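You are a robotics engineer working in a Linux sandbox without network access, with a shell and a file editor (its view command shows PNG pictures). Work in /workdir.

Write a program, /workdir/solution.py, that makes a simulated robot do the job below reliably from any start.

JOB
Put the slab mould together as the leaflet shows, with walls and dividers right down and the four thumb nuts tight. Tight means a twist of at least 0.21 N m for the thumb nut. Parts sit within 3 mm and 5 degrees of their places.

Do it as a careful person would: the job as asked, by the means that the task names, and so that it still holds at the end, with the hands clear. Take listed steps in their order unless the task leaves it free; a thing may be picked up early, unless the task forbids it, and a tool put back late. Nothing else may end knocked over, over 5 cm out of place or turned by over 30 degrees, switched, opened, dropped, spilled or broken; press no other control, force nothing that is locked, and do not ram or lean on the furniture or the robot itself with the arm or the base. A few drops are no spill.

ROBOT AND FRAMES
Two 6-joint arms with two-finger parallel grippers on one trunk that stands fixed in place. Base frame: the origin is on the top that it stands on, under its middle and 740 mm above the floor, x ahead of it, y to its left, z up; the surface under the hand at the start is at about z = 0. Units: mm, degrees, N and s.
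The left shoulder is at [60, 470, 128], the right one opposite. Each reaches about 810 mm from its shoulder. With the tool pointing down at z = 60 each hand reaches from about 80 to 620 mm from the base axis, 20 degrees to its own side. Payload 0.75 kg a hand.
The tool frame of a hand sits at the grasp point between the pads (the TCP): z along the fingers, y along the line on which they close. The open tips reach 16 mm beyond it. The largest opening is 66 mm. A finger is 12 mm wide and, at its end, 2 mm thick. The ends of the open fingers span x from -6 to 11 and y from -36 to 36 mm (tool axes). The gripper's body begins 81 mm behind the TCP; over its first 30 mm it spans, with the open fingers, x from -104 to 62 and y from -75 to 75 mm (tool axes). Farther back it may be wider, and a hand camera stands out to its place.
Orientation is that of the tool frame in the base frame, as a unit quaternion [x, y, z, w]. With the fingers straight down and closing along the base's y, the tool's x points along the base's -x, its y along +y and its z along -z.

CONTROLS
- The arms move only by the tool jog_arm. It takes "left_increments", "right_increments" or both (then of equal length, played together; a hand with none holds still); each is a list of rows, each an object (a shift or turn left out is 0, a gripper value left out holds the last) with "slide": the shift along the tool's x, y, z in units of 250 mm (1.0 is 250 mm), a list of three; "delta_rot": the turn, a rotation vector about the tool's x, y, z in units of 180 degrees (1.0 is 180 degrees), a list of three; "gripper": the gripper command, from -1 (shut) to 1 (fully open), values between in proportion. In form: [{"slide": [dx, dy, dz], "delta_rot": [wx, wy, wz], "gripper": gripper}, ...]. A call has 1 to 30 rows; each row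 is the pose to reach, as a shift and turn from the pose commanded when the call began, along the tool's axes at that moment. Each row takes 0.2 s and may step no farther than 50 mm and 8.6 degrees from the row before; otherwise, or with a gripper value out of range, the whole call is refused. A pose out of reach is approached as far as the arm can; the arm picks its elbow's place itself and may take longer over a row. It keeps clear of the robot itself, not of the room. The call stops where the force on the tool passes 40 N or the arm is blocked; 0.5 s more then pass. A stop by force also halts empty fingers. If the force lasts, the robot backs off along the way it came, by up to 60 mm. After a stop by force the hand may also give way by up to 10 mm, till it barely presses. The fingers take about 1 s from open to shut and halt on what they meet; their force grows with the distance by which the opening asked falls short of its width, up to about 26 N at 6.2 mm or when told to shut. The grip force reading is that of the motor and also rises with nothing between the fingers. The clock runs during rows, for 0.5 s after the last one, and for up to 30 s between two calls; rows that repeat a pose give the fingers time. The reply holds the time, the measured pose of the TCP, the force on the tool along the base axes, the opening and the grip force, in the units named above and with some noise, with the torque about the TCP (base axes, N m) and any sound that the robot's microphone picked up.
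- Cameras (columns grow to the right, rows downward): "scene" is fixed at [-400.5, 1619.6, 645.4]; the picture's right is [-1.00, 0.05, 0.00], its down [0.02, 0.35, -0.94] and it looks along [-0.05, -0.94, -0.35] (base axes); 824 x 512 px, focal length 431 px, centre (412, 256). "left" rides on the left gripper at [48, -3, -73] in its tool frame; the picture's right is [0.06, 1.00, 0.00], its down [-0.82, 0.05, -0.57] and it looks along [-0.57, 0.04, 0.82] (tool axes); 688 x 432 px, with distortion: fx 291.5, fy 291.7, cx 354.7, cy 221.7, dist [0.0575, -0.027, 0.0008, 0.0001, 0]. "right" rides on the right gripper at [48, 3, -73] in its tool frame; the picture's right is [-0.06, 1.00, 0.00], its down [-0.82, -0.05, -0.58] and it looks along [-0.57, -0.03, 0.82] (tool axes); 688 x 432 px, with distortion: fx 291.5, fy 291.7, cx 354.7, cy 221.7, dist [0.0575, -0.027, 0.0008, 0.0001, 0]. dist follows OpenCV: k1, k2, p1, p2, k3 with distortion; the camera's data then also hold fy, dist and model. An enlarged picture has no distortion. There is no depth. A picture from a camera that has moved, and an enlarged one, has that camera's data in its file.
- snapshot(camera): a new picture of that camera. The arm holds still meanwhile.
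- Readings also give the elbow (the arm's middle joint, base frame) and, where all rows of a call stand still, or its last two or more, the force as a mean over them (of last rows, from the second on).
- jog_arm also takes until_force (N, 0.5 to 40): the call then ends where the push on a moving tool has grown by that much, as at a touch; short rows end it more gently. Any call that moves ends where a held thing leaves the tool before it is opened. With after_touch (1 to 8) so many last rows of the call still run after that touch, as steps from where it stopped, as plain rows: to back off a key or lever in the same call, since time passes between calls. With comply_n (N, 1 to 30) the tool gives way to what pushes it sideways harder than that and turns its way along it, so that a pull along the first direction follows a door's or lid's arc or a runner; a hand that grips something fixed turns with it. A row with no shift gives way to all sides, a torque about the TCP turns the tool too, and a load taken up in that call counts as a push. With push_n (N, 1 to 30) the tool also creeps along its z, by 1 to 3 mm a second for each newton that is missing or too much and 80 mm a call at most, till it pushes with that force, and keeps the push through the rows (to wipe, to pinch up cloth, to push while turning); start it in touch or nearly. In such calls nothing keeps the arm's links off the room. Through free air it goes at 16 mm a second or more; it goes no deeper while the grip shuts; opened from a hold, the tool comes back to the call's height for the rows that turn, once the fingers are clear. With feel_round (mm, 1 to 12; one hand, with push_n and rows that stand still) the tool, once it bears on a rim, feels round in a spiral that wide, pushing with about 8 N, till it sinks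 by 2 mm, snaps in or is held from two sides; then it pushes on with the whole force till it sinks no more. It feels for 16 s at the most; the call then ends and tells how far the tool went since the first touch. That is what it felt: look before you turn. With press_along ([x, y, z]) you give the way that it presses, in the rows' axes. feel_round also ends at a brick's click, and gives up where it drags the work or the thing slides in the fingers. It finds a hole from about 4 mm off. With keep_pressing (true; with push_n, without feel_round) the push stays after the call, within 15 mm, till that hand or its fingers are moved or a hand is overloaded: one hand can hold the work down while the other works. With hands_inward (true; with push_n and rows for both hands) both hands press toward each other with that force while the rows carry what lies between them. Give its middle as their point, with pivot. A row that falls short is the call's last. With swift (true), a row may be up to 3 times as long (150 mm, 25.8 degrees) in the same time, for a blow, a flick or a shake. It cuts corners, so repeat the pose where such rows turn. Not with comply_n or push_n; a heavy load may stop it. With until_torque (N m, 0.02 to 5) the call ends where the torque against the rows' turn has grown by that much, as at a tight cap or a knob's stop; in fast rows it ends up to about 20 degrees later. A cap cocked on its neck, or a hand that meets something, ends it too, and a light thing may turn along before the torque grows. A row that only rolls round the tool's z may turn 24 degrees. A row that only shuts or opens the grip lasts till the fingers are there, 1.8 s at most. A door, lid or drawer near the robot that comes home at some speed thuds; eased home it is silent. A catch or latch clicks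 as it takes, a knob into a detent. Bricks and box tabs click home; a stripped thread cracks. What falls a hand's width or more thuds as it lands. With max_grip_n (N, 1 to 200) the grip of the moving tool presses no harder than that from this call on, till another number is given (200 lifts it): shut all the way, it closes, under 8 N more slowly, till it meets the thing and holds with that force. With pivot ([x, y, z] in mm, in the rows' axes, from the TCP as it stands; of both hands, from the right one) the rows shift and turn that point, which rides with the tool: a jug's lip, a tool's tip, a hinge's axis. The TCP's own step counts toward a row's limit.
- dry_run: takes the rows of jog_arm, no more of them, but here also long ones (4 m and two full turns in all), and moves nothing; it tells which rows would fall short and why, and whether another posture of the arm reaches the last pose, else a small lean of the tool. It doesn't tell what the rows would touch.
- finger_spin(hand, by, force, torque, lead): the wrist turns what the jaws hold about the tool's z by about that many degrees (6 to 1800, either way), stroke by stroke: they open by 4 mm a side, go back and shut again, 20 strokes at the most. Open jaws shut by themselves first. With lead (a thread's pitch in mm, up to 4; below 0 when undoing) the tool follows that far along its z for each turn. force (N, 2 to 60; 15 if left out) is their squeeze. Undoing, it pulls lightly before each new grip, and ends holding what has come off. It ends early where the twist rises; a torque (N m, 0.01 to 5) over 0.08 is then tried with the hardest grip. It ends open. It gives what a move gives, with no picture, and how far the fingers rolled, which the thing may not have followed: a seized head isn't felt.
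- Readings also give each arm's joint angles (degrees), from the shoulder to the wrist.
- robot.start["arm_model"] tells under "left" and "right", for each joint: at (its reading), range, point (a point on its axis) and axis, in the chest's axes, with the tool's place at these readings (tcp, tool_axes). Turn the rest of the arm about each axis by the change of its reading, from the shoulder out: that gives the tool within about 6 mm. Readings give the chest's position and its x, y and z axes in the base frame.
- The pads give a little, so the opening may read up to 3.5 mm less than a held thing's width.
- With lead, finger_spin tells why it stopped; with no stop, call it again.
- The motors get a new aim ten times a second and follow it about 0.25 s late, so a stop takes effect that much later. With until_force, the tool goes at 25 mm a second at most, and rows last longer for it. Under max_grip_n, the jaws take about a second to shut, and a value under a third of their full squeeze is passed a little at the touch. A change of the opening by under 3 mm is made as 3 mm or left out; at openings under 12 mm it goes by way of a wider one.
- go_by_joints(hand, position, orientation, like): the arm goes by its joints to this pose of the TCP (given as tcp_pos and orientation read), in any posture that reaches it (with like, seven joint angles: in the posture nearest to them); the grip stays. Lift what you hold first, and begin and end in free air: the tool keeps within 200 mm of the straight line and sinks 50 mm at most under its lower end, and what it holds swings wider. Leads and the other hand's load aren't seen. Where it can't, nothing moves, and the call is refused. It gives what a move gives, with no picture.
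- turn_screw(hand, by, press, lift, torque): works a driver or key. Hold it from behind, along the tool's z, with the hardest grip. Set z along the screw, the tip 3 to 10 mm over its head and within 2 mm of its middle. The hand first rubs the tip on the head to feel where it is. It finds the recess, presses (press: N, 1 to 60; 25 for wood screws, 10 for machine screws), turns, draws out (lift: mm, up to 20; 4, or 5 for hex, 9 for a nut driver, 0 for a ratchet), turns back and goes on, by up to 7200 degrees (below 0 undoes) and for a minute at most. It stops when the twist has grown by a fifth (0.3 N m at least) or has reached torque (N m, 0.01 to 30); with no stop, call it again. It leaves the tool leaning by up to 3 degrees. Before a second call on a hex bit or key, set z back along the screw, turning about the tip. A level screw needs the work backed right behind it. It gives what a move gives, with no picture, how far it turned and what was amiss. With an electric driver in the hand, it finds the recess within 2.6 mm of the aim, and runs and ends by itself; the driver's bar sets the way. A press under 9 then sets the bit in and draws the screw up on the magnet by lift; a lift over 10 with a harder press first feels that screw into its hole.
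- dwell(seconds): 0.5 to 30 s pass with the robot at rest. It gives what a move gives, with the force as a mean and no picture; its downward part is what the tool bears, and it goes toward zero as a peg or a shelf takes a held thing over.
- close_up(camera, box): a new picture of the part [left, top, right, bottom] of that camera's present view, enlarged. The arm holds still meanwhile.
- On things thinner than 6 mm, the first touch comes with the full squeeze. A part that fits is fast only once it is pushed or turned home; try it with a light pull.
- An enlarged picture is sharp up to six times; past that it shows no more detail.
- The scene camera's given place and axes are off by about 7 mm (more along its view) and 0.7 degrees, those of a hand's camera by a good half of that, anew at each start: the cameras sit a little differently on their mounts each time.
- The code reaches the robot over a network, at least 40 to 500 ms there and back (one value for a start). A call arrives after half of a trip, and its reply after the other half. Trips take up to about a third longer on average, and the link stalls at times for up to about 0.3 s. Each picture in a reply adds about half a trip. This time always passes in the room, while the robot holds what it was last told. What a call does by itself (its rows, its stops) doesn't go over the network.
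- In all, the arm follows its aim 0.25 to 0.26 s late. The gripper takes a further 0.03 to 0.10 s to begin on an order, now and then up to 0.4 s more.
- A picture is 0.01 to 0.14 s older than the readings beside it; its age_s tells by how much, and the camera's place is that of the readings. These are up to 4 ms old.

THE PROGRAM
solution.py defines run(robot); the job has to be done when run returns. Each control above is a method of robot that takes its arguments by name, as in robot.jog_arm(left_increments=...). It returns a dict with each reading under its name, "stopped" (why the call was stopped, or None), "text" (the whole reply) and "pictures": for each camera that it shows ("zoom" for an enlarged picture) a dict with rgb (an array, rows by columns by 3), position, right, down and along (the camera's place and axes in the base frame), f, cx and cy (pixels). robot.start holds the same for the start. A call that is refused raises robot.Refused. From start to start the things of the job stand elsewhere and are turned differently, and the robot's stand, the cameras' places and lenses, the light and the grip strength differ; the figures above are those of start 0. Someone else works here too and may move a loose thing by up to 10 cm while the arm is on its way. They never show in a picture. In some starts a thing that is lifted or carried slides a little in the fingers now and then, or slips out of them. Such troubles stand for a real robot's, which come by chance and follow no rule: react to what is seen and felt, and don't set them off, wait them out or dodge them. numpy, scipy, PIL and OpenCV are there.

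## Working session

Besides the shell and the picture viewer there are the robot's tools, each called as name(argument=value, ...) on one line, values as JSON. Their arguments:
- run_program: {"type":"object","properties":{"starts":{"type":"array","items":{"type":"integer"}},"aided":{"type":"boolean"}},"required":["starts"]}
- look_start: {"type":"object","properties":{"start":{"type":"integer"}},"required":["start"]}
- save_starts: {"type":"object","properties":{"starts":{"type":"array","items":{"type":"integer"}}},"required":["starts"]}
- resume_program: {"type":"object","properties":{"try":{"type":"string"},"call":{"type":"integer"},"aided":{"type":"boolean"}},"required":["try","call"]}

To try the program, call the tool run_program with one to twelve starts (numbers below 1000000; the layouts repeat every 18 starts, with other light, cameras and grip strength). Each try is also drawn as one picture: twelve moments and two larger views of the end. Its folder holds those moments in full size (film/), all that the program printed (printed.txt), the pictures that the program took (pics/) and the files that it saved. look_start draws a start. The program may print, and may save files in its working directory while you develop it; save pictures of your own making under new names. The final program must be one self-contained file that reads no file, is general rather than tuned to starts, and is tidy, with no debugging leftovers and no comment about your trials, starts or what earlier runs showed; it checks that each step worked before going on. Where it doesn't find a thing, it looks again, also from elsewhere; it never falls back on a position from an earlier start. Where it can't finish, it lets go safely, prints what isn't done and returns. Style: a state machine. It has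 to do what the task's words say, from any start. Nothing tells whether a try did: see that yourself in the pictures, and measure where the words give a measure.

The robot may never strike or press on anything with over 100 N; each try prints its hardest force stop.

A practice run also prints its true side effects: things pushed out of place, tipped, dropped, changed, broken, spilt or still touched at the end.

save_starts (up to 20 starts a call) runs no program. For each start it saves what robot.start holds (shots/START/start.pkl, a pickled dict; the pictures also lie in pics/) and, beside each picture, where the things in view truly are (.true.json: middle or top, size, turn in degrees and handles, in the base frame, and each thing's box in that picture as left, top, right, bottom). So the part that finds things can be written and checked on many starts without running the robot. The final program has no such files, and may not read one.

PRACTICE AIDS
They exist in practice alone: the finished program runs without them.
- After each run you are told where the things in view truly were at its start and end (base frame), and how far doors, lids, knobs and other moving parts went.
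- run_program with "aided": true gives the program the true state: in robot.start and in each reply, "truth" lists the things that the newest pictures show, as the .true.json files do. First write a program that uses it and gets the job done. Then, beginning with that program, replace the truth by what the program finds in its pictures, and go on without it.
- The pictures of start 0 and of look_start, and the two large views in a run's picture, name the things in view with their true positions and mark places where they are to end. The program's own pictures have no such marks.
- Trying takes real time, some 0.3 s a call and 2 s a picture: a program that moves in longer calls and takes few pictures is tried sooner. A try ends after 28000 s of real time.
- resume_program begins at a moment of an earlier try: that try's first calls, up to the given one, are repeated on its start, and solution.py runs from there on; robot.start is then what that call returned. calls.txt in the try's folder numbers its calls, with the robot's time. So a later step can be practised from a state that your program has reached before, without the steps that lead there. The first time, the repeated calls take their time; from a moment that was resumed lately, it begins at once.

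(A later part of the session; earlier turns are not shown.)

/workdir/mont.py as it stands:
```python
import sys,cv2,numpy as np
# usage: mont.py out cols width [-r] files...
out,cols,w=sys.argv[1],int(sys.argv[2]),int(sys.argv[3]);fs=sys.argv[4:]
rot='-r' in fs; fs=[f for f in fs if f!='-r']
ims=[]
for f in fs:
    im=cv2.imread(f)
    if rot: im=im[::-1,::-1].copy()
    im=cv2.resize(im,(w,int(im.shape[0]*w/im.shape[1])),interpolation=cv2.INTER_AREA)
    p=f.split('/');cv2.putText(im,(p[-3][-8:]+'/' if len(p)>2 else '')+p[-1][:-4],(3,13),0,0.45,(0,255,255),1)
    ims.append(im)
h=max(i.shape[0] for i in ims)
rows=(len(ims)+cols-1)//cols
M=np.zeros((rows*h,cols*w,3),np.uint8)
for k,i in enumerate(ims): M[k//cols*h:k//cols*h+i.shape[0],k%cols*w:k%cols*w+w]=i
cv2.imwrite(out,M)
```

```bash
cd /workdir && cat src/i_place.py src/k_job.py
```

```text
# ---------------------------------------------------------------------------- setting a part in

OUTWARD = {SIDE_WALL: 0.5, END_WALL: 0.4}


class Placement:
    """One hand sets a part into its slot while the other hand watches."""

    least_support = CONFIRMED

    def __init__(self, room, mould, arm, slot, turn):
        self.room, self.mould, self.arm, self.slot, self.turn = room, mould, arm, slot, turn
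        self.watcher, self.part, self.stations = arm.partner, Body(slot.pose, slot.shape), None
        self.half_height, self.lever, self.measured = slot.shape.size[2] / 2, max(slot.half_span, 8), False

    @property
    def foot(self):
        """The middle of the part's foot in the tool frame."""
        return apply(self.arm.load.grip, -Z * self.half_height)

    def hand_for(self, level, outward=0.0):
        """The hand's pose that holds the part over its place with its foot at this level."""
        goal = at_height(self.mould.target(self.slot), level + self.half_height) @ pose(-Y * outward)
        return self.mould.pose @ goal @ self.turn @ inv(self.arm.load.grip)

    def miss(self):
        """Per end of the part: how far it is along and across its place, and its level."""
        target = self.mould.target(self.slot)
        ends = self.slot.ends(self.part.pose @ self.turn)
        return np.c_[((ends - self.slot.ends(target)) @ target[:3, :3])[:, :2], ends[:, 2]]

    def plan_watch(self):
        hands = [self.hand_for(level) for level in (self.slot.entries[0] + 8, self.slot.pose[2, 3] - self.half_height)]
        hands.append(self.room.aloft(self.arm, hands[0]))
        self.stations = watch_poses(self.room, self.arm, self.mould, self.slot, hands)

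    def views(self, count):
        """Pictures from the watcher's two stations (or the one where it is), in the mould's frame."""
        views = []
        for index in range(count):
            if index:
                self.stations.reverse()
            if norm(difference(self.watcher.pose, self.stations[0])) > 15:
                self.room.travel(self.watcher, self.stations[0])
            self.expect()
            corners = self.slot.shape.corners(10)
            points = [apply(self.part.pose, corners), apply(self.slot.pose, corners + np.sign(corners) * (8, 40, 0))]
            views.append(self.watcher.look(apply(self.mould.pose, np.vstack(points)), most=3.5))
            self.mould.register(views[-1], [self.part, self.hand()])
        self.expect()
        return views

    def expect(self):
        if self.arm.load:
            self.part.pose = inv(self.mould.pose) @ self.arm.pose @ self.arm.load.grip

    def hand(self):
        return self.arm.blocker(inv(self.mould.pose) @ self.arm.pose)

    def observe(self, count):
        """Measures where the part is in the mould, and by that how it lies in the fingers."""
        views, expected = self.views(count), self.part.pose
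        pinch = apply(inv(self.mould.pose) @ self.arm.pose, PINCH) if self.arm.load else expected[:3, 3]
        across = 1.5 if count > 1 or not self.measured else 0.4
        for slide, swing in ((2, 1), (5, 4), (10, 12)):
            self.part.pose = expected
            spread = spread_of(expected, (slide, across, slide), (across / 2, swing, across / 2), pinch, expected[:3, :3])
            self.support = self.mould.measure(views, self.part, spread, 3 * slide + 2 * swing, [self.hand()])
            if self.support > self.least_support:
                break
        else:
            raise Lost(f"the {self.slot.shape.name} is not seen where it should be")
        self.measured = True
        if self.arm.load:
            self.arm.load.grip = inv(self.arm.pose) @ self.mould.pose @ self.part.pose
        return self.miss()

    def bring(self):
        """Carries the part over its place and measures it there."""
        self.plan_watch()
        self.room.travel(self.watcher, self.stations[0], FULL_OPENING)
        self.room.travel(self.arm, self.room.aloft(self.arm, self.hand_for(self.slot.entries[0] + 12)))
        self.observe(1)

    def aim(self):
        """Holds the part a little above its entry, measures it from two sides and lines it up."""
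        arm, level = self.arm, self.slot.entries[0]
        for _ in range(3):
            hover = arm.before_dip(self.hand_for(level), self.foot, 9)
            way = difference(hover @ pose(self.foot), arm.pose @ pose(self.foot))
            if norm(way[:2]) < 3 and -5 < way[2] < 3.5 and norm(way[3:5]) < 1.2:
                break
            arm.line(*([raised(arm.pose, way[2])] if way[2] > 4 else []), hover, step=5)
            arm.relax()
            self.observe(2)
        arm.steer(self.hand_for(level), self.foot, self.lever)

    def sink(self, level):
        """Presses the part lightly past this level, wiggling it if it catches; tells whether both ends went in."""
        arm = self.arm
        for depth, radius in ((6, 0), (7, 1.5), (8, 2.5)):
            arm.line(self.hand_for(level - depth), step=2.5, free=False)
            if radius:
                arm.wiggle(apply(arm.pose, self.foot), radius, self.lever)
            if self.observe(1)[:, 2].max() < level - 3:
                return True
        return False

    def enter(self):
        """Lowers the part into its grooves or onto its studs; tells whether it went in."""
        self.arm.dip(self.hand_for(self.slot.entries[0] - 2), self.foot)
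        return all(self.sink(level) for level in self.slot.entries)

    def lower(self):
        """Lowers the part to the floor; tells whether it is right down."""
        outward = OUTWARD.get(self.slot.shape, 0)
        for push in (1.5, 5, 9):
            self.arm.line(self.hand_for(FLOOR - push, outward), step=5, free=False)
            if push > 6:
                self.arm.wiggle(apply(self.arm.pose, self.foot), 1.0, self.lever)
            if self.observe(1)[:, 2].max() < FLOOR + 1.2:
                return True
        return False

    def let_go(self):
        """Opens the fingers, draws the hand up and measures how the part stands."""
        arm = self.arm
        arm.grip(self.slot.shape.size[1] + 16)
        arm.load = None
        arm.line(self.room.aloft(arm, raised(arm.pose, 25)))
        return self.observe(2)


# ---------------------------------------------------------------------------- the job

class Job:
    """The state machine: each state is a method that does one step and returns the next state."""

    def __init__(self, robot):
        self.room = Room(robot)
        self.mould = self.origin = self.stands = None
        self.arm = self.slot = self.placement = self.yard = self.nut = None
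        self.setbacks = Counter()

    def run(self):
        state = self.look_round
        while state:
            try:
                state = state()
            except Trouble as trouble:
                state = self.recover(state, trouble)

    def recover(self, state, trouble):
        """The state with which to go on after a setback."""
        print(f"Setback in {state.__name__}: {trouble}.")
        self.setbacks[self.slot] += 1
        if state == self.stop:
            return None
        if self.setbacks[self.slot] > 6:
            return self.stop
        if state in (self.turn_down, self.regrip_nut, self.tighten_nut, self.check_nut):
            return self.regrip_nut if state != self.check_nut else state
        if self.slot and self.slot.shape is NUT and (isinstance(trouble, Slipped) or not self.arm.load):
            self.arm.load = None
            return self.find_nut
        if isinstance(trouble, Slipped):
            self.arm.load = None
            self.stands[self.arm].take_back(self.slot.shape)
            return self.pick_plate
        if isinstance(trouble, MouldMoved):
            return self.find_mould
        if state == self.pick_plate and isinstance(trouble, Lost):
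            return self.find_stand
        if self.arm and self.arm.load:
            return self.carry
        return state

    def look_round(self):
        self.origin, stands = survey(self.room)
        self.mould = Mould(self.origin)
        self.stands = {arm: Stand(frame) for arm, frame in stands.items()}
        return self.position_base

    def find_mould(self):
        free = [arm for arm in self.room.arms if not arm.load]
        for arm in self.room.arms:
            self.room.travel(arm, arm.park)
        self.mould.search(self.room, free[0])
        return self.carry if len(free) == 1 else self.position_base

    def find_stand(self):
        self.stands[self.arm].search(self.room, self.arm)
        return self.pick_plate

    def sight_mould(self, arm, point):
        """Looks at the mould near one of its points; gives the mould's pose as this arm sees it."""
        target = apply(self.mould.pose, point * (0.7, 0.7, 0) + 40 * Z)
        self.room.face(arm, target, heading(target - arm.links.shoulder), 62, 270, off_axis=17)
        view = arm.look()
        reckoned = view.pose
        self.mould.register(view)
        self.mould.pose = flattened(reckoned @ inv(view.pose))

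    def position_base(self):
        """Draws the base a little by one of its studs if it lies too far off or too near the mast."""
        room, mould = self.room, self.mould
        obstacles = [(stand.body.pose, (62, 116)) for stand in self.stands.values()]
        obstacles.append((room.leaflet @ pose(100 * X), (100, 215)))
        plan = None if mould.parts else plan_drag(room, mould.pose, self.origin, obstacles)
        if plan is None or self.setbacks[BASE] >= 2:
            return self.choose
        arm, stud, shift = plan
        self.sight_mould(arm, stud)
        pinch = apply(mould.pose, stud - 40 * Z)
        hands = [pose(pinch - axes @ PINCH, axes) for axes in (hand_axes(heading(shift) + s) for s in (90, -90))]
        hand = min(hands, key=lambda frame: arm.links.strain(frame) + max(20 - room.gap(arm.links.balls(frame)), 0))
        room.travel(arm, hand, 40)
        arm.grip(0)
        if not 2 < arm.opening < 9:
            arm.grip(40)
            raise MouldMoved("the stud is not between the fingers")
        arm.line(pose(shift + 4 * unit(shift)) @ hand, step=5, free=False)
        arm.relax()
        arm.grip(40)
        self.setbacks[BASE] += 1
        mould.pose = dragged(mould.pose, stud, (arm.pose - hand)[:3, 3] * (1, 1, 0))
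        self.sight_mould(arm, stud)
        return self.position_base

    def choose(self):
        """Takes the next part in the leaflet's order, and the arm that will set it in."""
        for pair in PLATE_STEPS:
            slots = [slot for slot in pair if slot not in self.mould.parts]
            if slots:
                shape = slots[0].shape
                arms = [arm for arm in self.room.arms if self.stands[arm].holds(shape)]
                order = min((slots, slots[::-1]), key=lambda order: sum(
                    plan_plate(self.room, arm, self.stands[arm].pose_of(shape), slot, self.mould)[0]
                    for arm, slot in zip(arms, order)))
                self.arm, self.slot = arms[0], order[0]
                return self.pick_plate
        left, right = (arm.links.shoulder for arm in self.room.arms)
        studs = {slot: apply(self.origin, slot.pose[:3, 3]) for slot in NUT_SLOTS}
        slots = sorted(NUT_SLOTS, key=lambda slot: norm(studs[slot] - left) - norm(studs[slot] - right))
        for index in (0, 3, 1, 2):
            if slots[index] not in self.mould.parts:
                self.arm, self.slot = self.room.arms[index // 2], slots[index]
                return self.find_nut
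        return self.stop

    def pick_plate(self):
        room, arm, shape, stand = self.room, self.arm, self.slot.shape, self.stands[self.arm]
        plate = stand.pose_of(shape)
        cost, load, turn = plan_plate(room, arm, plate, self.slot, self.mould)
        if not np.isfinite(cost):
            raise Trouble(f"the {shape.name} or its place is out of reach")
        room.face(arm, plate[:3, 3] + 25 * Z, heading(-(plate @ inv(load.grip))[:3, 0]), 66, 220, off_axis=16)
        plate = stand.locate(arm.look(), shape, 14)
        room.travel(arm, raised(plate @ inv(load.grip), 50), FULL_OPENING)
        plate = stand.locate(arm.look(), shape, 5)
        hand = plate @ inv(load.grip)
        arm.line(raised(hand, 28), step=5, opening=shape.size[1] + 20)
        arm.line(hand, step=7)
        arm.grip(0)
        if abs(arm.opening - shape.size[1] + 0.8) > 2:
            arm.grip(shape.size[1] + 20)
            raise Lost(f"the {shape.name} is not between the fingers")
        arm.load = Load(shape, inv(arm.pose) @ plate)
        stand.give(shape)
        self.placement = Placement(room, self.mould, arm, self.slot, turn)
        room.rise(arm)
        return self.carry

    def carry(self):
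        self.placement.bring()
        return self.start_nut if self.slot.shape is NUT else self.insert_plate

    def insert_plate(self):
        placement = self.placement
        for _ in range(4):
            placement.aim()
            if placement.enter() and placement.lower():
                return self.release_plate
        raise Trouble(f"the {self.slot.shape.name} does not go in")

    def release_plate(self):
        miss = self.placement.let_go()
        if abs(miss[:, :2]).max() > 3 or abs(miss[:, 2] - FLOOR).max() > 2:
            raise Trouble(f"the {self.slot.shape.name} does not sit in its place")
        self.mould.add(self.slot, self.placement.part)
        return self.choose

    def find_nut(self):
        self.yard = NutYard(self.room, self.arm, self.stands[self.arm])
        self.nut = self.yard.search()
        return self.turn_nut if tilt_of(self.nut) else self.pick_nut

    def turn_nut(self):
        self.nut = self.yard.examine(self.yard.turn(self.nut))
        return self.turn_nut if tilt_of(self.nut) else self.pick_nut

    def pick_nut(self):
        self.yard.pick(self.nut)
        self.placement = NutPlacement(self.room, self.mould, self.arm, self.slot)
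        return self.carry

    def start_nut(self):
        placement = self.placement
        for _ in range(4):
            placement.aim()
            if placement.enter():
                placement.catch_thread()
                return self.turn_down
        raise Trouble("the nut does not go onto its stud")

    def turn_down(self):
        placement = self.placement
        seated = placement.stroke() or placement.turned > 2300
        return self.tighten_nut if seated else self.regrip_nut

    def regrip_nut(self):
        if self.placement.turned > 360 * 12:
            raise Trouble("the nut does not get tight")
        self.placement.regrip()
        return self.turn_down

    def tighten_nut(self):
        if self.placement.rolled > self.placement.sweep - 25:
            self.placement.regrip()
        return self.check_nut if self.placement.tighten() > TWIST_NEEDED else self.regrip_nut

    def check_nut(self):
        if self.placement.inspect() > 1.5:
            raise Trouble("the nut is tight but not down")
        self.placement.part.pose = self.placement.part.seat = self.slot.pose
        self.mould.parts[self.slot] = self.placement.part
        return self.choose

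    def stop(self):
        for arm in self.room.arms:
            self.room.travel(arm, arm.park)


def run(robot):
    Job(robot).run()
```

```bash
cd /workdir && cat src/j_nuts.py; cat dev/d_log.py dev/p_resume.py dev/ed.py
```

```text
# ---------------------------------------------------------------------------- finding the nuts

def nut_axes(tilt, yaw):
    """The axes of a nut whose flat face is tilted from the top toward this heading."""
    return turn_z(yaw) @ turn_y(tilt)


def tilt_of(frame):
    return angle_between(frame[:3, 2], Z)


def rest_height(tilt):
    """How high a nut's middle lies above its lowest point."""
    return max(r * np.sin(tilt * DEG) - z * np.cos(tilt * DEG) for r, z in ((9.5, -9), (13.5, -2), (13.5, 9)))


NUT_ATTITUDES = [nut_axes(tilt, yaw) for tilt, step in ((0, 360), (20, 45), (42, 20), (58, 15), (74, 15), (90, 12),
                                                         (180, 360)) for yaw in range(0, 360, step)]
NUT_CONFIRMED = 0.55


def disc(size):
    return cv2.getStructuringElement(cv2.MORPH_ELLIPSE, (size, size))


def dark_spots(view, centre, span):
    """The points on the table that are darker than what lies round them, the darkest first."""
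    grid = np.arange(-span, span + 1, 2.0)
    points = np.stack(np.broadcast_arrays(centre[0] + grid[:, None], centre[1] + grid, 15.0), axis=2)
    pixels = view.project(points.reshape(-1, 3))
    shown = view.shows(pixels).reshape(len(grid), -1)
    level = np.log(view.colours(pixels.reshape(len(grid), -1, 2)).max(axis=2) + 10) * shown
    depth = cv2.morphologyEx(level, cv2.MORPH_BLACKHAT, disc(25)) * shown
    depth = cv2.GaussianBlur(cv2.morphologyEx(depth, cv2.MORPH_OPEN, disc(9)), (0, 0), 3.5)
    peaks = (depth == cv2.dilate(depth, disc(15))) & (depth > 0.15)
    return points[peaks][np.argsort(-depth[peaks])]


class EdgeMaps:
    """A picture's edges round some points, sorted by their direction, for trying many outlines there."""

    DIRECTIONS = 12

    def __init__(self, view, points):
        self.view, self.middle = view, points.mean(axis=0)
        centre = view.project(self.middle)[0]
        shifts = np.clip(np.round(view.project(points) - centre), -150, 150).astype(int)
        self.reach = abs(shifts).max()
        self.shifts, half = shifts + self.reach, self.reach + int(view.span(self.middle, 34))
        self.corner = np.round(centre) - half
        grid = np.moveaxis(np.mgrid[:2 * half, :2 * half][::-1], 0, 2) + self.corner
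        image, shown = view.colours(grid), view.shows(grid.reshape(-1, 2)).reshape(2 * half, -1)
        slopes = np.stack([cv2.Sobel(image, cv2.CV_32F, dx, 1 - dx) / 8 for dx in (1, 0)], axis=3)
        slopes /= np.sqrt(image.mean(axis=2) / 128 + 0.1)[..., None, None]
        self.maps = []
        for angle in np.arange(self.DIRECTIONS) * np.pi / self.DIRECTIONS:
            u, v = np.float32([np.cos(angle), np.sin(angle)])
            across, along = (norm(slopes[..., 0] * a + slopes[..., 1] * b, axis=2) for a, b in ((u, v), (-v, u)))
            beside = [cv2.warpAffine(across, np.array([[1, 0, s * u], [0, 1, s * v]]), across.shape) for s in (1, -1)]
            strength = np.maximum(across - 1.5 * along, 0) * (across >= np.maximum(*beside))
            worth = cv2.GaussianBlur(cv2.dilate(strength ** 2 / (strength ** 2 + 16), disc(3)), (0, 0), 0.7)
            self.maps.append((worth - 0.3) * shown)

    def scores(self, axes):
        """For each of the points: how well the edges of a nut that lies there with these axes match."""
        nut, size = Body(pose(self.middle, axes), NUT), 2 * self.reach + 1
        trace = Trace(self.view, nut, [nut], 1, 3)
        if not trace.count:
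            return np.zeros(len(self.shifts))
        kinds = np.round(np.arctan2(*trace.normals.T[::-1]) / np.pi * self.DIRECTIONS).astype(int) % self.DIRECTIONS
        starts = np.clip(np.round(trace.pixels - self.corner).astype(int) - self.reach, 0, len(self.maps[0]) - size)
        total = sum(self.maps[kind][v:v + size, u:u + size] for kind, (u, v) in zip(kinds, starts))
        return cv2.dilate(total, disc(5))[self.shifts[:, 1], self.shifts[:, 0]] / self.view.span(self.middle, 1)


def match_nut(views, centre, reach, levels, attitudes):
    """The (score, pose) of the nut near a point that explains the views best."""
    grid = np.linspace(-reach, reach, int(2 * reach) + 1)
    points = np.stack(np.meshgrid(centre[0] + grid, centre[1] + grid, levels), axis=3).reshape(-1, 3)
    maps, best = [EdgeMaps(view, points) for view in views], (-np.inf, None)
    for axes in attitudes:
        scores = sum(edges.scores(axes) for edges in maps) / len(maps)
        best = max(best, (scores.max(), pose(points[scores.argmax()], axes)), key=first)
    return best


def read_nut(views, centre):
    """The pose of the nut that two views show near a point."""
    levels = np.arange(7, 28, 1.5)
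    centre = match_nut(views, centre, 18, levels, NUT_ATTITUDES[::3] + NUT_ATTITUDES[-1:])[1][:3, 3]
    score, frame = match_nut(views, centre, 11, levels, NUT_ATTITUDES)
    nut = Body(frame, NUT)
    free = {view: spread_of(view.pose, 0.7, 0.01) for view in views}
    fit = Fit(views, [nut], {nut: spread_of(frame, 1.5, 6), **free}).refine((3, 2, 1.5, 1))
    if score < 7 or fit.support(nut, least=50) < NUT_CONFIRMED:
        raise Lost("no nut is seen there")
    tilt = tilt_of(nut.pose)
    tilt = 0 if tilt < 8 else 180 if tilt > 165 else tilt
    x, y, z = nut.pose[:3, 3]
    rest = rest_height(tilt) + np.array([0, STAND_TOP])
    z = min([*rest[abs(rest - z) < 3.5], z], key=lambda level: level == z)
    return pose((x, y, z), nut_axes(tilt, heading(nut.pose[:3, 2]) if tilt % 180 else 0))


def follow_nut(view, frame, reach):
    """The pose of a nut of known attitude and height, as this view shows it."""
    score, frame = match_nut([view], frame[:3, 3], reach, [frame[2, 3]], [frame[:3, :3]])
    nut = Body(frame, NUT)
    if score < 5:
        raise Lost("the nut is not where it was")
    Fit([view], [nut], {nut: spread_of(frame, (1, 1, 0.05), 1.0)}).refine((3, 2, 1.5))
    return pose(nut.pose[:3, 3], frame[:3, :3])


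# ---------------------------------------------------------------------------- handling the nuts

KNOB = np.array([0, 0, 3.5])
NUT_OPENING = 48.0
AXIAL_PINCH, LEANING_PINCH = np.array([0, 0, 12.0]), np.array([3.0, 0, 13.0])
PITCHES = (-45, -30, -15, 0, 15, 30, 40, 48)


def hand_marks():
    """Points (x, y, z, wanted clearance) on the outside of the half-open hand."""
    rings = [((-2, 8.5), (0, 2), 16, 3), ((-6, 10.5), (1, 7), 4, 4), ((-11, 13), (2, 13), -10, 5),
             ((-24, 24), (6, 32), -45, 10), ((-22, 22), (51,), -81, 18), ((40, 62), (-4,), -66, 20),
             ((62,), (-4,), -92, 20), ((-104, -60), (6,), -97, 20), ((-104,), (6,), -135, 20)]
    return np.array([(x, side * (NUT_OPENING / 2 + y), z, room) for xs, ys, z, room in rings
                     for x in xs for y in ys for side in (1, -1)])


HAND_MARKS = hand_marks()


class NutYard:
    """One arm's side of the table: finds the nuts there, stands them upright and picks them up."""

    def __init__(self, room, arm, stand):
        self.room, self.arm, self.stand = room, arm, stand
        self.spots = np.zeros((0, 3))

    @property
    def tray(self):
        return self.stand.body.pose

    def bearing(self, point):
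        return heading(point - self.arm.links.shoulder)

    def lookouts(self):
        """Points to look at, each with the direction of the look: first where the nuts are kept, then all round."""
        for x, y, turn in ((0, -115, 90), (0, -115, -90), (0, -115, 0), (110, -150, 60), (-110, -120, -90),
                           (0, -230, 90), (0, 20, -60), (130, 30, 0), (-130, 30, -90), (0, -115, 150)):
            point = apply(self.tray, (x * -self.arm.sign, y, 10))
            yield point, self.bearing(point) + self.arm.sign * turn

    def search(self):
        """The pose of the first nut that is found."""
        tried = []
        for point, yaw in self.lookouts():
            self.room.face(self.arm, point, yaw, 64, 300, off_axis=16)
            view = self.arm.look()
            matches = [match_nut([view], spot, 13, [13.5, 21], NUT_ATTITUDES) for spot in dark_spots(view, point, 190)[:6]]
            for score, frame in sorted(matches, key=first, reverse=True):
                if score > 9 and all(norm(frame[:3, 3] - place) > 15 for place in tried):
                    try:
                        return self.examine(frame[:3, 3])
                    except Lost:
                        tried.append(frame[:3, 3])
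        raise Trouble(f"the {self.arm.side} hand finds no nut")

    def examine(self, point):
        """The pose of the nut near a point, from two sides; notes what else lies round it."""
        views = []
        for turn in sorted((60, -60), key=lambda turn: -turn * self.arm.q[5] * -self.arm.links.mirror):
            self.room.face(self.arm, point, self.bearing(point) + turn, 56, 235, off_axis=16)
            views.append(self.arm.look(point + NUT.corners(30), most=2.0))
        nut = read_nut(views, point)
        spots = np.vstack([dark_spots(view, point, 130) for view in views])
        self.spots = spots[norm(spots - nut[:3, 3], axis=1) > 30]
        return nut

    def crowding(self, hand):
        """The cost of having the hand at this pose: by the arm's strain, and by how near it comes to things."""
        cost = self.arm.links.strain(hand)
        if not np.isfinite(cost):
            return cost
        marks, wanted = apply(hand, HAND_MARKS[:, :3]), HAND_MARKS[:, 3]
        local = apply(inv(self.tray), marks)[:, None]
        beyond = np.maximum(TRAY.boxes[:, 0] - local, local - TRAY.boxes[:, 1])
        radius = norm(marks[:, :2] - self.arm.links.shoulder[:2], axis=1)
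        gaps = np.min([marks[:, 2], beyond.max(axis=2).min(axis=1), radius - 62,
                       np.maximum(radius - 100, marks[:, 2] - 25)], axis=0)
        unsure = np.c_[norm(marks[:, None] - self.spots, axis=2) - 18, np.maximum(local[:, :, 1] + 185, local[:, :, 2] - 40)]
        cost += 8 * np.max((1 - gaps / wanted).clip(0)) ** 2 + 2 * np.max((1 - unsure.min(axis=1) / wanted).clip(0, 1.5))
        cost += self.arm.links.strain(self.room.aloft(self.arm, hand))
        return cost + max(15 - self.room.gap(self.arm.links.balls(hand)), 0) ** 2 / 10

    def grips(self, nut, pitches, pinch):
        """The (cost, hand pose) of each way to take a nut across its knob."""
        tilt, knob = tilt_of(nut), apply(nut, KNOB)
        knob[2] = max(knob[2], nut[2, 3] - rest_height(tilt) + 7.3)
        yaws = heading(nut[:3, 2]) + np.array([0, 180]) if tilt % 180 else range(0, 360, 15)
        for yaw, pitch in itertools.product(yaws, pitches):
            axes = hand_axes(yaw, pitch)
            hand = pose(knob - axes @ pinch, axes)
            yield self.crowding(hand) + (pitch / 60) ** 2 + (self.arm.links.joints(hand)[5] / 170) ** 2, hand

    def plan_turn(self, nut):
        """The hand's poses for taking a nut and setting it down on the tray nearer to upright."""
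        places = []
        for y, yaw, pitch in itertools.product((-25, 25, 60), (90, -90), PITCHES):
            axes = self.tray[:3, :3] @ hand_axes(yaw, pitch)
            hand = pose(apply(self.tray, (0, y, STAND_TOP + 13)) - axes @ LEANING_PINCH, axes)
            places.append((self.crowding(hand) + (pitch / 60) ** 2, hand))
        plans = []
        for (cost, hand), (more, place) in itertools.product(self.grips(nut, PITCHES, LEANING_PINCH), places):
            lying = place @ inv(hand) @ nut
            tilt = tilt_of(lying)
            more += min(((tilt - rest) / 9) ** 2 + rest / 10 for rest in (0, 90, 180))
            plans.append((cost + more, hand, raised(place, STAND_TOP + rest_height(tilt) - 0.5 - lying[2, 3])))
        return self.best(plans)

    @staticmethod
    def best(plans):
        cost, *plan = min(plans, key=first)
        if cost > 60:
            raise Trouble("there is no way to take hold of the nut")
        return plan

    def take(self, nut, hand, exact):
        """Closes in on a nut under the hand's own camera, grips it and lifts it."""
        arm, grip = self.arm, inv(hand) @ nut
        knob = apply(grip, KNOB)
        self.room.travel(arm, raised(hand, 45), NUT_OPENING)
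        nut = follow_nut(arm.look(), nut, 12)
        for _ in range(3):
            hover = arm.before_dip(nut @ inv(grip), knob, 9)
            way = difference(hover @ pose(knob), arm.pose @ pose(knob))
            if norm(way[:2]) < 2.5 and -5 < way[2] < 4:
                break
            arm.line(hover, step=5)
            arm.relax()
            nut = follow_nut(arm.look(), nut, 6)
        if exact:
            arm.steer(nut @ inv(grip), knob, 5)
        arm.dip(nut @ inv(grip), knob)
        nut = follow_nut(arm.look(), nut, 6)
        arm.grip(0)
        if not 24.5 < arm.opening < 29:
            arm.grip(NUT_OPENING)
            raise Lost("the nut is not between the fingers")
        arm.load = Load(NUT, inv(arm.pose) @ nut)
        arm.load.grip[1, 3] = 0
        self.room.rise(arm)

    def turn(self, nut):
        """Sets a nut down on the tray, tipped toward upright; tells where."""
        arm, (hand, place) = self.arm, self.plan_turn(nut)
        self.take(nut, hand, exact=False)
        goal = place @ inv(hand) @ nut
        place = pose(goal[:3, 3] - place[:3, :3] @ arm.load.grip[:3, 3], place[:3, :3])
        self.room.travel(arm, raised(place, 25))
        arm.line(arm.before_dip(place, LEANING_PINCH, 9), step=5, free=False)
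        arm.dip(place, LEANING_PINCH)
        point = (arm.pose @ arm.load.grip)[:3, 3]
        arm.grip(NUT_OPENING)
        arm.load = None
        self.room.rise(arm)
        return point

    def pick(self, nut):
        """Takes an upright nut on the axis about which the hand rolls."""
        self.take(nut, *self.best(self.grips(nut, [0], AXIAL_PINCH)), exact=True)


# ---------------------------------------------------------------------------- screwing a nut on

THREAD_TOP, THREAD_PITCH = 76.0, 1.0
TWIST_WANTED, TWIST_NEEDED = 0.36, 0.29


def roll_room(room, arm, point):
    """The upright hand's pose at a point from which it can roll farthest clockwise, and how far."""
    others, best, run = arm.partner.balls(arm.partner.park), [], []
    for roll in range(-150, 151, 10):
        hand = pose(point, hand_axes(heading(point - arm.links.shoulder) - roll))
        free = np.isfinite(arm.links.strain(hand)) and room.gap(arm.links.balls(hand), others) > 8
        run = run + [hand] if free else []
        best = max(best, run, key=len)
    return (best[0], 10 * len(best) - 10) if len(best) > 6 else (None, 0)


class NutPlacement(Placement):
    """Sets a nut on its stud and screws it down, stroke by stroke."""

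    least_support = NUT_CONFIRMED - 0.1

    def __init__(self, room, mould, arm, slot):
        hand, self.sweep = roll_room(room, arm, apply(mould.pose, slot.pose[:3, 3] + 20 * Z))
        if not self.sweep:
            raise Trouble(f"the {arm.side} hand has no room at the stud")
        turn = flat_pose(0, 0, 0, heading((inv(mould.pose) @ hand @ arm.load.grip)[:3, 0]))
        super().__init__(room, mould, arm, slot, turn)
        self.turned, self.first_roll = 0.0, None

    @property
    def rolled(self):
        """How far the hand is into its stroke."""
        return (self.arm.q[5] - self.first_roll) * self.arm.links.mirror

    def stroke(self):
        """Turns the gripped nut as far as the hand has room; tells whether the twist rose on the way."""
        before = self.rolled
        try:
            return not self.arm.roll(self.sweep - before, step=8, until_torque=0.12)
        finally:
            self.turned += self.rolled - before

    def catch_thread(self):
        """Sends the watcher away and presses the nut lightly on the thread."""
        arm = self.arm
        self.room.travel(self.watcher, self.watcher.park)
        arm.relax()
        arm.dip(raised(arm.pose, -2), self.foot)
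        self.part.pose, self.first_roll, arm.load = arm.pose @ arm.load.grip, arm.q[5], None

    def off_centre(self, level):
        """Rolls the open hand back; two pictures on the way tell how far the nut is from its axis."""
        arm, offsets, turns = self.arm, [], []
        for roll in (min(self.sweep, 180), 0):
            arm.roll(roll - self.rolled)
            self.part.pose = follow_nut(arm.look(), pose((*self.part.pose[:2, 3], level)), 8)
            offsets.append(complex(*self.part.pose[:2, 3] - apply(arm.pose, AXIAL_PINCH)[:2]))
            turns.append(np.exp(-1j * self.rolled * DEG))
        offset = (offsets[0] * turns[1] - offsets[1] * turns[0]) / (turns[1] - turns[0])
        return np.array([offset.real, offset.imag])

    def regrip(self):
        """Opens, rolls back, centres the hand on the nut and grips again."""
        arm = self.arm
        arm.grip(NUT_OPENING)
        level = max(THREAD_TOP - THREAD_PITCH * self.turned / 360, WALL_TOP) + self.half_height
        offset, pinch = self.off_centre(level), apply(arm.pose, AXIAL_PINCH)
        knob, axes = np.r_[pinch[:2] + offset, level + KNOB[2]], hand_axes(heading(-arm.pose[:3, 0]))
        hand = pose(knob - axes @ AXIAL_PINCH, axes)
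        too_low = knob[2] - pinch[2] > 2.5
        if too_low or norm(offset) > 4:
            arm.line(raised(hand, 10), arm.before_dip(hand, AXIAL_PINCH, 5), step=5)
        if too_low or norm(offset) > 1.5:
            arm.steer(hand, AXIAL_PINCH, self.lever, within=0.6)
        if (arm.pose - hand)[2, 3] > 1:
            arm.dip(hand, AXIAL_PINCH)
        arm.grip(23)
        if not 24.5 < arm.opening < 29:
            raise Lost("the nut is not between the fingers")

    def tighten(self):
        """Twists the nut in small steps with the hardest grip; gives the greatest twist that was felt."""
        arm, twist = self.arm, 0.0
        arm.grip(0)
        for _ in range(12):
            arm.roll(2.5)
            twist = max(twist, arm.torque[2])
            if twist > TWIST_WANTED:
                break
        return twist

    def inspect(self):
        """Draws the hand up and measures how far the nut stands above the wall."""
        arm, mould, self.part.pose = self.arm, self.mould, self.slot.pose
        arm.grip(NUT_OPENING)
        stud = apply(mould.pose, self.slot.pose[:3, 3])
        self.room.face(arm, stud - 15 * Z, heading(stud - arm.links.shoulder), 45, 230, off_axis=17)
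        view = arm.look(stud + NUT.corners(50), most=2.0)
        reckoned = view.pose
        mould.register(view, [self.part])
        mould.pose = flattened(reckoned @ inv(view.pose))
        if mould.measure([view], self.part, spread_of(self.part.pose, (0.2, 0.2, 3), 0.5), 8) < self.least_support:
            raise Lost("the nut is not seen on its stud")
        return self.miss()[0, 2] - WALL_TOP
LOG=open('log.txt','w');SHOTS=[]
def log(*a): print('%4.0f'%TAP.clock,*a,file=LOG,flush=True)
fm=lambda v,p=1:' '.join('%.*f'%(p,x) for x in np.ravel(v))
def jpg(name,im): SHOTS.append(1);cv2.imwrite(f'{len(SHOTS):03d}_{TAP.clock:.0f}_{name}.jpg',im,[1,80])
_obs=Placement.observe
def _observe(self,count):
    keep=[];_v=self.views
    def vs(c): keep.extend(_v(c));return keep
    self.views=vs
    try:
        self.expect();pre=self.miss();m=_obs(self,count)
        log(f' obs{count} s{self.support:.2f}',fm(m[0]),'|',fm(m[1]),'Fz %.0f'%self.arm.force[2],'su',fm((m-pre).ravel()[[0,1,4,2,5]]))
        return m
    finally:
        del self.views
        for v in keep: jpg('o',draw(v,[self.part,*self.mould.bodies],[self.part,*self.mould.bodies,self.hand()]))
Placement.observe=_observe
_reg=Mould.register
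def _register(self,view,blockers=(),*a,**k):
    try: return _reg(self,view,blockers,*a,**k)
    except Trouble:
        w=view.pose;view.pose=inv(self.pose)@w;jpg('regfail',draw(view,self.bodies,[*self.bodies,*blockers]));view.pose=w;raise
Mould.register=_register
_loc=Stand.locate
def _locate(self,view,shape,slack):
    try:
        p=_loc(self,view,shape,slack);jpg('stand',draw(view,[Body(p,shape)]));return p
    except Trouble: jpg('standfail',draw(view,[self.body]));raise
Stand.locate=_locate
_steer=Arm.steer
def steer(self,goal,point,lever,**k):
    n=TAP.n;_steer(self,goal,point,lever,**k)
    S=self.slopes(point)[:,[0,1,4,5]];w=difference(goal@pose(point),self.pose@pose(point))[[0,1,2,5]];st=np.linalg.solve(S,w);st[1]=0
    log(' steer',fm(S@st*(1,1,0,lever*DEG),2),'h %.1f'%-w[2],'in',TAP.n-n)
Arm.steer=steer
_wig=Arm.wiggle
def wiggle(self,p,r,l): log(' wiggle',r);STAT['wiggle']+=1;_wig(self,p,r,l)
Arm.wiggle=wiggle
STAT=Counter();CUR=['']
_res=Arm.resume
def resume(self,r):
    if r.get('stopped') or 'reach' in r['text']: log(' STOP',self.side,r.get('stopped'),fm(self.pose[:3,3],0),[l for l in r['text'].split('\n') if 'reach' in l])
    _res(self,r)
Arm.resume=resume
def _run(self,state=None):
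    state=state or self.look_round;last=None
    while state:
        if state.__name__ not in('turn_down','regrip_nut'): log('==',state.__name__,self.arm.side if self.arm else '',self.slot.shape.name if self.slot else '','call',TAP.n)
        last=state
        try: state=state()
        except Trouble as t:
            log('TROUBLE',repr(t),[f'{f.name}:{f.lineno}' for f in traceback.extract_tb(t.__traceback__)][1:]);state=self.recover(state,t)
        if state and not any(a.load for a in self.room.arms) and state.__name__=='choose': save(self)
Job.run=_run
def save(job):
    M=job.mould;slots=[s for p in PLATE_STEPS for s in p]+NUT_SLOTS
    pickle.dump(dict(start={k:v for k,v in START.items()},arms=[{k:getattr(a,k) for k in('aim','rest_lag','eye')}|{'errors':a.links.errors} for a in job.room.arms],leaflet=job.room.leaflet,origin=job.origin,mould=M.pose,
      parts={slots.index(s):b.pose for s,b in M.parts.items()},stands=[(job.stands[a].body.pose,[PLATES.index(p[0]) for p in job.stands[a].body.parts]) for a in job.room.arms]),open(f'state_{TAP.n}.pkl','wb'))
def restore(robot,path):
    global TAP,START
    d=pickle.load(open(path,'rb'));now=robot.start;START=d['start'];TAP=Tap(robot);TAP.start=START;job=Job(TAP);TAP.clock=now.get('clock',0)
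    slots=[s for p in PLATE_STEPS for s in p]+NUT_SLOTS;job.stands={}
    for a,e,(T,left) in zip(job.room.arms,d['arms'],d['stands']):
        a.aim,a.rest_lag,a.eye,a.links.errors=e['aim'],e['rest_lag'],e['eye'],e['errors'];a.take(TAP.dwell(seconds=.5));job.stands[a]=Stand(T)
        for i,s in enumerate(PLATES):
            if i not in left: job.stands[a].give(s)
    job.room.leaflet,job.origin,job.mould=d['leaflet'],d['origin'],Mould(d['mould'])
    for i,T in d['parts'].items(): job.mould.parts[slots[i]]=Body(T,slots[i].shape)
    return job
desc=lambda T:'%s t%.0f h%.0f'%(fm(T[:3,3],0),angle_between(T[:3,2],Z),heading(T[:3,2]))
def crop(v,n,size=240):
    s=size/v.span(n.pose[:3,3],70);im=draw(v,[n],scale=s,flip=False);c=((v.project(n.pose[:3,3])[0]+.5)*s)
    return cv2.getRectSubPix(im,(size,size),tuple(map(float,c)))[::-1,::-1].copy()
def tnut(p):
    n=[o for o in TAP.truth or [] if o['name']=='thumb nut' and norm(o['centre']-p[:3])<40]
    return [(o['centre'],o['tilt']) for o in n]
def dump(name,views,**k):
    pickle.dump(dict(views=[dict(image=v.image.astype(np.float16),pose=v.pose.copy(),focal=v.focal,centre=v.centre,lens=v.lens,size=v.size,blind=np.packbits(v.blind)) for v in views],truth=TAP.truth,**k),open(f'{name}_{TAP.n}.pkl','wb'))
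_match=match_nut;SCORE=[0]
def match_nut(*a): r=_match(*a);SCORE[0]=r[0];return r
_read=read_nut
def read_nut(views,centre):
    if TAP.truth: dump('read',views,centre=centre)
    try: T=_read(views,centre)
    except Lost: log(' read FAIL %.0f'%SCORE[0],fm(centre,0),tnut(centre));jpg('readfail',np.hstack([crop(v,Body(pose(centre),NUT)) for v in views]));raise
    n=Body(T,NUT);log(' read %.0f s%.2f'%(SCORE[0],Fit(views,[n],{}).support(n)),desc(T),tnut(T[:3,3]));jpg('read',np.hstack([crop(v,n) for v in views]));return T
_fol=follow_nut
def follow_nut(view,frame,reach):
    try: T=_fol(view,frame,reach)
    except Lost: log(' follow FAIL %.0f'%SCORE[0],tnut(frame[:3,3]));jpg('followfail',crop(view,Body(frame,NUT)));raise
    n=Body(T,NUT);log(' follow %.0f s%.2f'%(SCORE[0],Fit([view],[n],{}).support(n)),fm((T-frame)[:2,3]));jpg('follow',crop(view,n));return T
_take=NutYard.take
def take(self,nut,hand,exact):
    _take(self,nut,hand,exact);g=self.arm.load.grip
    log(' took pitch %.0f'%(np.arcsin(-hand[2,0])/DEG),'yaw %.0f'%heading(-hand[:3,0]),'off',fm((g-inv(hand)@nut)[:3,3]),'w',self.arm.opening)
NutYard.take=take
def wrapm(cls,name,f):
    old=getattr(cls,name)
    def new(self,*a,**k): n=TAP.n;r=old(self,*a,**k);f(self,r,TAP.n-n);return r
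    setattr(cls,name,new)
wrapm(NutPlacement,'stroke',lambda s,r,n:log(' stroke',r,'turned %.0f'%s.turned,'F',fm(s.arm.force,0),'Tz %.2f'%s.arm.torque[2],'w',s.arm.opening,'dz %.1f'%(s.arm.pose[2,3]-s.part.pose[2,3])))
wrapm(NutPlacement,'off_centre',lambda s,r,n:log(' off',fm(r),'at',fm(s.part.pose[:2,3])))
wrapm(NutPlacement,'tighten',lambda s,r,n:log(' tighten %.2f'%r,'in',n,'grip',TAP.last[s.arm.side+'_grasp_force']))
wrapm(NutPlacement,'inspect',lambda s,r,n:log(' inspect %.1f'%r,tnut(apply(s.mould.pose,s.slot.pose[:3,3]))))
_meas=Mould.measure
def measure(self,views,part,*a):
    r=_meas(self,views,part,*a)
    if len(a)==2: jpg('insp',draw(views[0],[part,*self.bodies]))
    return r
Mould.measure=measure
def run(robot):
    global TAP,START
    START=robot.start;TAP=Tap(robot);Job(TAP).run();log('END',dict(STAT),'cpu %.0f'%time.process_time())
def run(robot):
    job=restore(robot,RESUME);job.run(job.choose);print(dict(STAT),'cpu %.0f'%time.process_time())
def sub(f,*pairs):
    f='/workdir/'+f;s=open(f).read()
    for a,b in zip(pairs[::2],pairs[1::2]):
        assert a in s,(f,a);s=s.replace(a,b)
    open(f,'w').write(s)
def between(f,a,b,new):
    f='/workdir/'+f;s=open(f).read();i=s.index(a);j=s.index(b,i) if b else len(s);open(f,'w').write(s[:i]+new+s[j:])
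```

```bash
cd /workdir && sed -n 1,135p runs/018_start10/log.txt | cut -c1-210; ls runs/018_start10 | head -100 | tr '\n' ' '
```

```text
   0 == look_round   call 0
  50 == position_base   call 26
  72 == position_base   call 37
  86 == position_base   call 48
  86 == choose   call 48
  86 == pick_plate left side wall call 48
  99 == carry left side wall call 57
 106  obs1 s0.88 -2.2 -2.7 97.3 | -2.3 -3.7 102.2 Fz -6 su -0.3 -1.4 -1.8 -0.4 0.8
 106 == insert_plate left side wall call 60
 115  obs2 s0.94 1.7 -3.2 88.3 | 1.7 -2.5 86.5 Fz -4 su 0.2 0.4 0.3 0.7 -0.1
 124  obs2 s0.93 -0.2 -2.7 92.0 | -0.2 -2.8 89.3 Fz -0 su 0.5 -0.2 -0.4 -0.5 -0.1
 133  steer 0.16 -0.19 0.00 0.23 h 8.1 in 6
 136  obs1 s0.95 0.8 0.4 74.2 | 0.8 0.6 74.3 Fz 2 su -0.2 0.1 0.3 0.1 -0.5
 140  obs1 s0.90 0.6 0.1 20.2 | 0.6 1.0 20.2 Fz 10 su -0.3 0.2 0.5 -0.4 0.3
 140 == release_plate left side wall call 81
 147  obs2 s0.92 1.4 0.3 21.0 | 1.4 0.9 19.4 Fz -5 su 0.7 0.2 -0.1 0.8 -0.7
 147 == choose left side wall call 86
 147 == pick_plate right side wall call 86
 162 == carry right side wall call 95
 170  obs1 s0.95 -0.7 -1.5 98.2 | -0.7 -1.8 101.2 Fz -5 su 0.5 1.5 2.0 0.1 0.5
 170 == insert_plate right side wall call 98
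 176  obs2 s0.95 2.9 0.5 83.5 | 2.9 -0.0 83.0 Fz -6 su 0.9 0.3 -1.0 -0.6 -0.8
 182  obs2 s0.95 -0.9 -1.5 94.3 | -0.9 -0.7 90.9 Fz -6 su -0.8 -0.3 0.2 1.7 1.2
 194  steer -0.30 0.10 0.00 0.30 h 11.6 in 8
 198  obs1 s0.97 -1.2 -1.0 80.5 | -1.2 -0.4 81.0 Fz 5 su -0.1 -0.1 0.0 -0.5 0.6
 199  wiggle 1.5
 204  obs1 s0.96 -0.1 -0.9 75.8 | -0.1 -0.2 75.8 Fz -2 su -5.7 1.6 0.6 2.1 -3.2
 207  obs1 s0.95 -0.3 -0.4 23.4 | -0.3 0.4 21.6 Fz 4 su 0.6 0.7 -0.3 -0.1 -0.2
 208  obs1 s0.91 -0.1 -0.2 19.9 | -0.1 -0.1 20.3 Fz 4 su 0.1 0.4 0.0 -0.7 1.5
 208 == release_plate right side wall call 126
 215  obs2 s0.92 -0.0 0.4 20.3 | -0.0 0.2 20.1 Fz -6 su 0.1 0.6 0.3 0.4 -0.2
 215 == choose right side wall call 131
 215 == pick_plate left end wall call 131
 229 == carry left end wall call 140
 234  obs1 s0.96 -4.1 -2.1 97.8 | -4.1 -4.1 97.7 Fz -3 su -4.3 0.1 -1.2 -1.0 -0.3
 234 == insert_plate left end wall call 143
 239  obs2 s0.95 -1.7 1.8 83.1 | -1.8 1.6 79.3 Fz -2 su 0.2 0.2 -0.7 0.4 -0.2
 250  steer -0.27 0.10 -0.00 0.23 h 11.8 in 7
 254  obs1 s0.91 -1.9 -1.2 63.2 | -1.9 -3.4 62.0 Fz -1 su -1.9 -1.6 -3.4 -1.2 -2.3
 256  obs1 s0.93 -1.0 -0.6 19.5 | -1.0 -2.2 19.0 Fz 7 su 0.2 1.3 0.5 1.0 0.0
 256 == release_plate left end wall call 160
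 263  obs2 s0.95 0.2 0.3 20.0 | 0.2 -0.0 19.8 Fz -5 su 1.2 0.9 2.2 0.4 0.8
 263 == choose left end wall call 165
 263 == pick_plate right end wall call 165
 278 == carry right end wall call 174
 286  obs1 s0.94 -4.0 0.2 102.0 | -4.0 -2.4 102.0 Fz -6 su -1.8 -1.6 -3.4 0.1 -0.7
 286 == insert_plate right end wall call 177
 292  obs2 s0.94 4.0 -0.9 74.7 | 4.0 0.1 76.6 Fz -1 su 0.5 0.2 1.2 0.1 0.6
 298  obs2 s0.94 2.6 -0.3 76.1 | 2.5 -1.0 78.0 Fz -4 su 0.5 -0.2 -0.5 0.1 0.6
 303  steer 0.03 0.30 0.00 -0.22 h 7.5 in 3
 306  obs1 s0.94 0.8 -0.3 66.5 | 0.8 0.4 67.9 Fz 6 su -0.4 0.2 0.3 0.6 0.5
 308  wiggle 1.5
 312  obs1 s0.92 0.8 -0.9 59.7 | 0.8 -1.1 62.6 Fz -0 su 0.5 0.5 -0.1 -0.9 0.9
 315  obs1 s0.91 0.2 0.7 23.1 | 0.2 -0.1 22.6 Fz 6 su 0.0 0.1 -0.6 0.0 -1.0
 316  obs1 s0.95 0.5 1.1 20.8 | 0.5 -0.4 19.6 Fz 13 su -0.5 0.2 -0.6 1.6 -0.2
 316 == release_plate right end wall call 200
 323  obs2 s0.96 0.7 0.0 19.7 | 0.7 0.1 20.0 Fz -3 su 0.2 -1.1 0.6 -1.0 0.4
 323 == choose right end wall call 205
 323 == pick_plate left long divider call 205
 335 == carry left long divider call 213
 343  obs1 s0.88 1.0 2.3 100.9 | 1.0 -0.3 97.9 Fz -4 su 2.2 -0.1 -1.2 -0.4 -0.9
 343 == insert_plate left long divider call 216
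 351  obs2 s0.91 0.7 0.3 76.0 | 0.7 0.5 77.9 Fz -1 su 0.3 -0.5 -1.6 0.2 0.6
 351  steer 0.06 0.02 0.00 -0.11 h 7.0 in 0
 354  obs1 s0.94 0.0 0.6 64.7 | 0.0 1.4 64.4 Fz 4 su 1.0 -0.1 0.5 -0.3 0.8
 357  obs1 s0.74 0.0 2.7 21.2 | 0.0 1.6 20.9 Fz 10 su -0.1 0.5 -0.2 0.6 0.3
 359  obs1 s0.74 -0.3 2.9 21.7 | -0.3 2.2 20.8 Fz 16 su -0.7 -0.0 -0.2 1.2 -0.8
 360  wiggle 1.0
 364  obs1 s0.82 -0.1 3.6 22.1 | -0.1 1.3 20.5 Fz 17 su -1.0 0.0 -0.3 1.5 -0.8
 374  obs2 s0.91 -0.2 0.2 76.3 | -0.2 1.2 80.2 Fz -3 su 0.4 -1.3 0.8 -1.6 0.3
 386  steer 0.33 0.44 -0.00 -0.22 h 9.1 in 8
 389  obs1 s0.90 0.9 -0.8 66.8 | 0.9 -0.0 67.3 Fz 12 su -0.9 0.1 0.5 -0.1 -1.0
 390  wiggle 1.5
 394  obs1 s0.88 0.8 -0.5 66.5 | 0.8 0.5 66.9 Fz 11 su 0.4 0.1 -0.2 -0.3 -0.1
 397  STOP left stopped in row 10 (left hand): the force on the tool passed its limit at 43 N (the readings are from after the stop); the commanded pose is now the measured one 312 104 103 []
 397  obs1 s0.93 11.9 2.7 32.8 | 4.7 1.7 86.3 Fz -6 su 7.0 0.5 -0.7 -11.3 36.3
 400  obs1 s0.86 16.5 6.7 18.3 | 9.0 4.8 72.7 Fz 22 su 11.1 0.2 -1.1 -22.1 23.8
 403  wiggle 1.0
 407  obs1 s0.96 14.9 11.0 18.8 | 7.8 6.3 71.8 Fz 24 su 10.6 2.4 -1.6 -22.0 26.1
 418  obs2 s0.95 4.1 2.6 88.4 | 3.9 2.7 96.0 Fz -1 su 1.1 -0.4 -1.5 1.1 2.0
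 428  obs2 s0.94 6.2 3.1 85.1 | 6.1 4.0 91.4 Fz -2 su 0.6 0.5 1.3 1.0 1.3
 437  obs2 s0.89 2.5 -0.2 81.2 | 2.4 0.2 86.8 Fz -4 su 0.1 -1.6 -1.4 1.1 1.8
 446  steer 0.07 0.26 0.00 -0.15 h 14.6 in 6
 450  obs1 s0.95 0.6 0.3 66.5 | 0.6 0.2 66.2 Fz 0 su -0.6 0.4 0.1 0.9 -0.3
 453  STOP left stopped in row 10 (left hand): the force on the tool passed its limit at 50 N (the readings are from after the stop); the commanded pose is now the measured one 313 95 104 []
 453  obs1 s0.93 1.0 0.9 58.9 | 0.9 1.2 67.0 Fz -2 su 0.3 0.2 -0.0 -0.5 1.7
 456 TROUBLE Lost('the long divider is not seen where it should be') ['insert_plate:2094', 'lower:1551', '_observe:2187', 'observe:1502']
 456 == carry left long divider call 285
 463 TROUBLE Trouble("a pose is out of the left arm's reach") ['carry:2087', 'bring:1512', 'travel:1066']
 463 == carry left long divider call 286
 465 TROUBLE Trouble("a pose is out of the left arm's reach") ['carry:2087', 'bring:1512', 'travel:1066']
 465 == carry left long divider call 287
 466 TROUBLE Trouble("a pose is out of the left arm's reach") ['carry:2087', 'bring:1512', 'travel:1066']
 466 == carry left long divider call 288
 467 TROUBLE Trouble("a pose is out of the left arm's reach") ['carry:2087', 'bring:1512', 'travel:1066']
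 467 == carry left long divider call 289
 468 TROUBLE Trouble("a pose is out of the left arm's reach") ['carry:2087', 'bring:1512', 'travel:1066']
 468 == carry left long divider call 290
 469 TROUBLE Trouble("a pose is out of the left arm's reach") ['carry:2087', 'bring:1512', 'travel:1066']
 469 == stop left long divider call 291
 469 TROUBLE Trouble("a pose is out of the left arm's reach") ['stop:2153', 'travel:1067', 'rise:1060', 'line:720']
 469 END {'wiggle': 5} cpu 21
001_89_stand.jpg 002_92_stand.jpg 003_106_o.jpg 004_115_o.jpg 005_115_o.jpg 006_124_o.jpg 007_124_o.jpg 008_136_o.jpg 009_140_o.jpg 010_147_o.jpg 011_147_o.jpg 012_152_stand.jpg 013_154_stand.jpg 014_170_o.jpg 015_176_o.jpg 016_176_o.jpg 017_182_o.jpg 018_182_o.jpg 019_198_o.jpg 020_204_o.jpg 021_207_o.jpg 022_208_o.jpg 023_215_o.jpg 024_215_o.jpg 025_220_stand.jpg 026_222_stand.jpg 027_234_o.jpg 028_239_o.jpg 029_239_o.jpg 030_254_o.jpg 031_256_o.jpg 032_263_o.jpg 033_263_o.jpg 034_268_stand.jpg 035_271_stand.jpg 036_286_o.jpg 037_292_o.jpg 038_292_o.jpg 039_298_o.jpg 040_298_o.jpg 041_306_o.jpg 042_312_o.jpg 043_315_o.jpg 044_316_o.jpg 045_323_o.jpg 046_323_o.jpg 047_327_stand.jpg 048_329_stand.jpg 049_343_o.jpg 050_351_o.jpg 051_351_o.jpg 052_354_o.jpg 053_357_o.jpg 054_359_o.jpg 055_364_o.jpg 056_374_o.jpg 057_374_o.jpg 058_389_o.jpg 059_394_o.jpg 060_397_o.jpg 061_400_o.jpg 062_407_o.jpg 063_418_o.jpg 064_418_o.jpg 065_428_o.jpg 066_428_o.jpg 067_437_o.jpg 068_437_o.jpg 069_450_o.jpg 070_453_o.jpg 071_456_o.jpg calls.txt film film.png log.txt pics printed.txt solution.py state_131.pkl state_165.pkl state_205.pkl state_48.pkl state_86.pkl 
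```

```bash
cd /workdir && R=runs/018_start10; python3 mont.py v/a.png 2 1500 $R/052* $R/053* $R/055* $R/059* $R/060* $R/070* && sed -n '/^2[1-3][0-9]/p' $R/calls.txt | cut -c1-200 | head -30
```

```text
210 330.3 s jog_arm
211 331.7 s jog_arm
212 333.2 s jog_arm
213 335.4 s jog_arm
214 338.7 s jog_arm
215 343.0 s jog_arm
216 343.2 s close_up
217 345.1 s jog_arm
218 345.9 s jog_arm
219 346.0 s close_up
220 350.6 s jog_arm
221 350.7 s close_up
222 353.1 s jog_arm
223 354.4 s jog_arm
224 354.5 s close_up
225 357.4 s jog_arm
226 357.6 s close_up
227 358.8 s jog_arm
228 358.9 s close_up
229 360.4 s jog_arm
230 364.5 s jog_arm
231 364.6 s close_up
232 368.1 s jog_arm
233 368.9 s jog_arm
234 369.0 s close_up
235 373.6 s jog_arm
236 373.8 s close_up
237 375.5 s jog_arm
238 376.9 s jog_arm
239 378.4 s jog_arm
```

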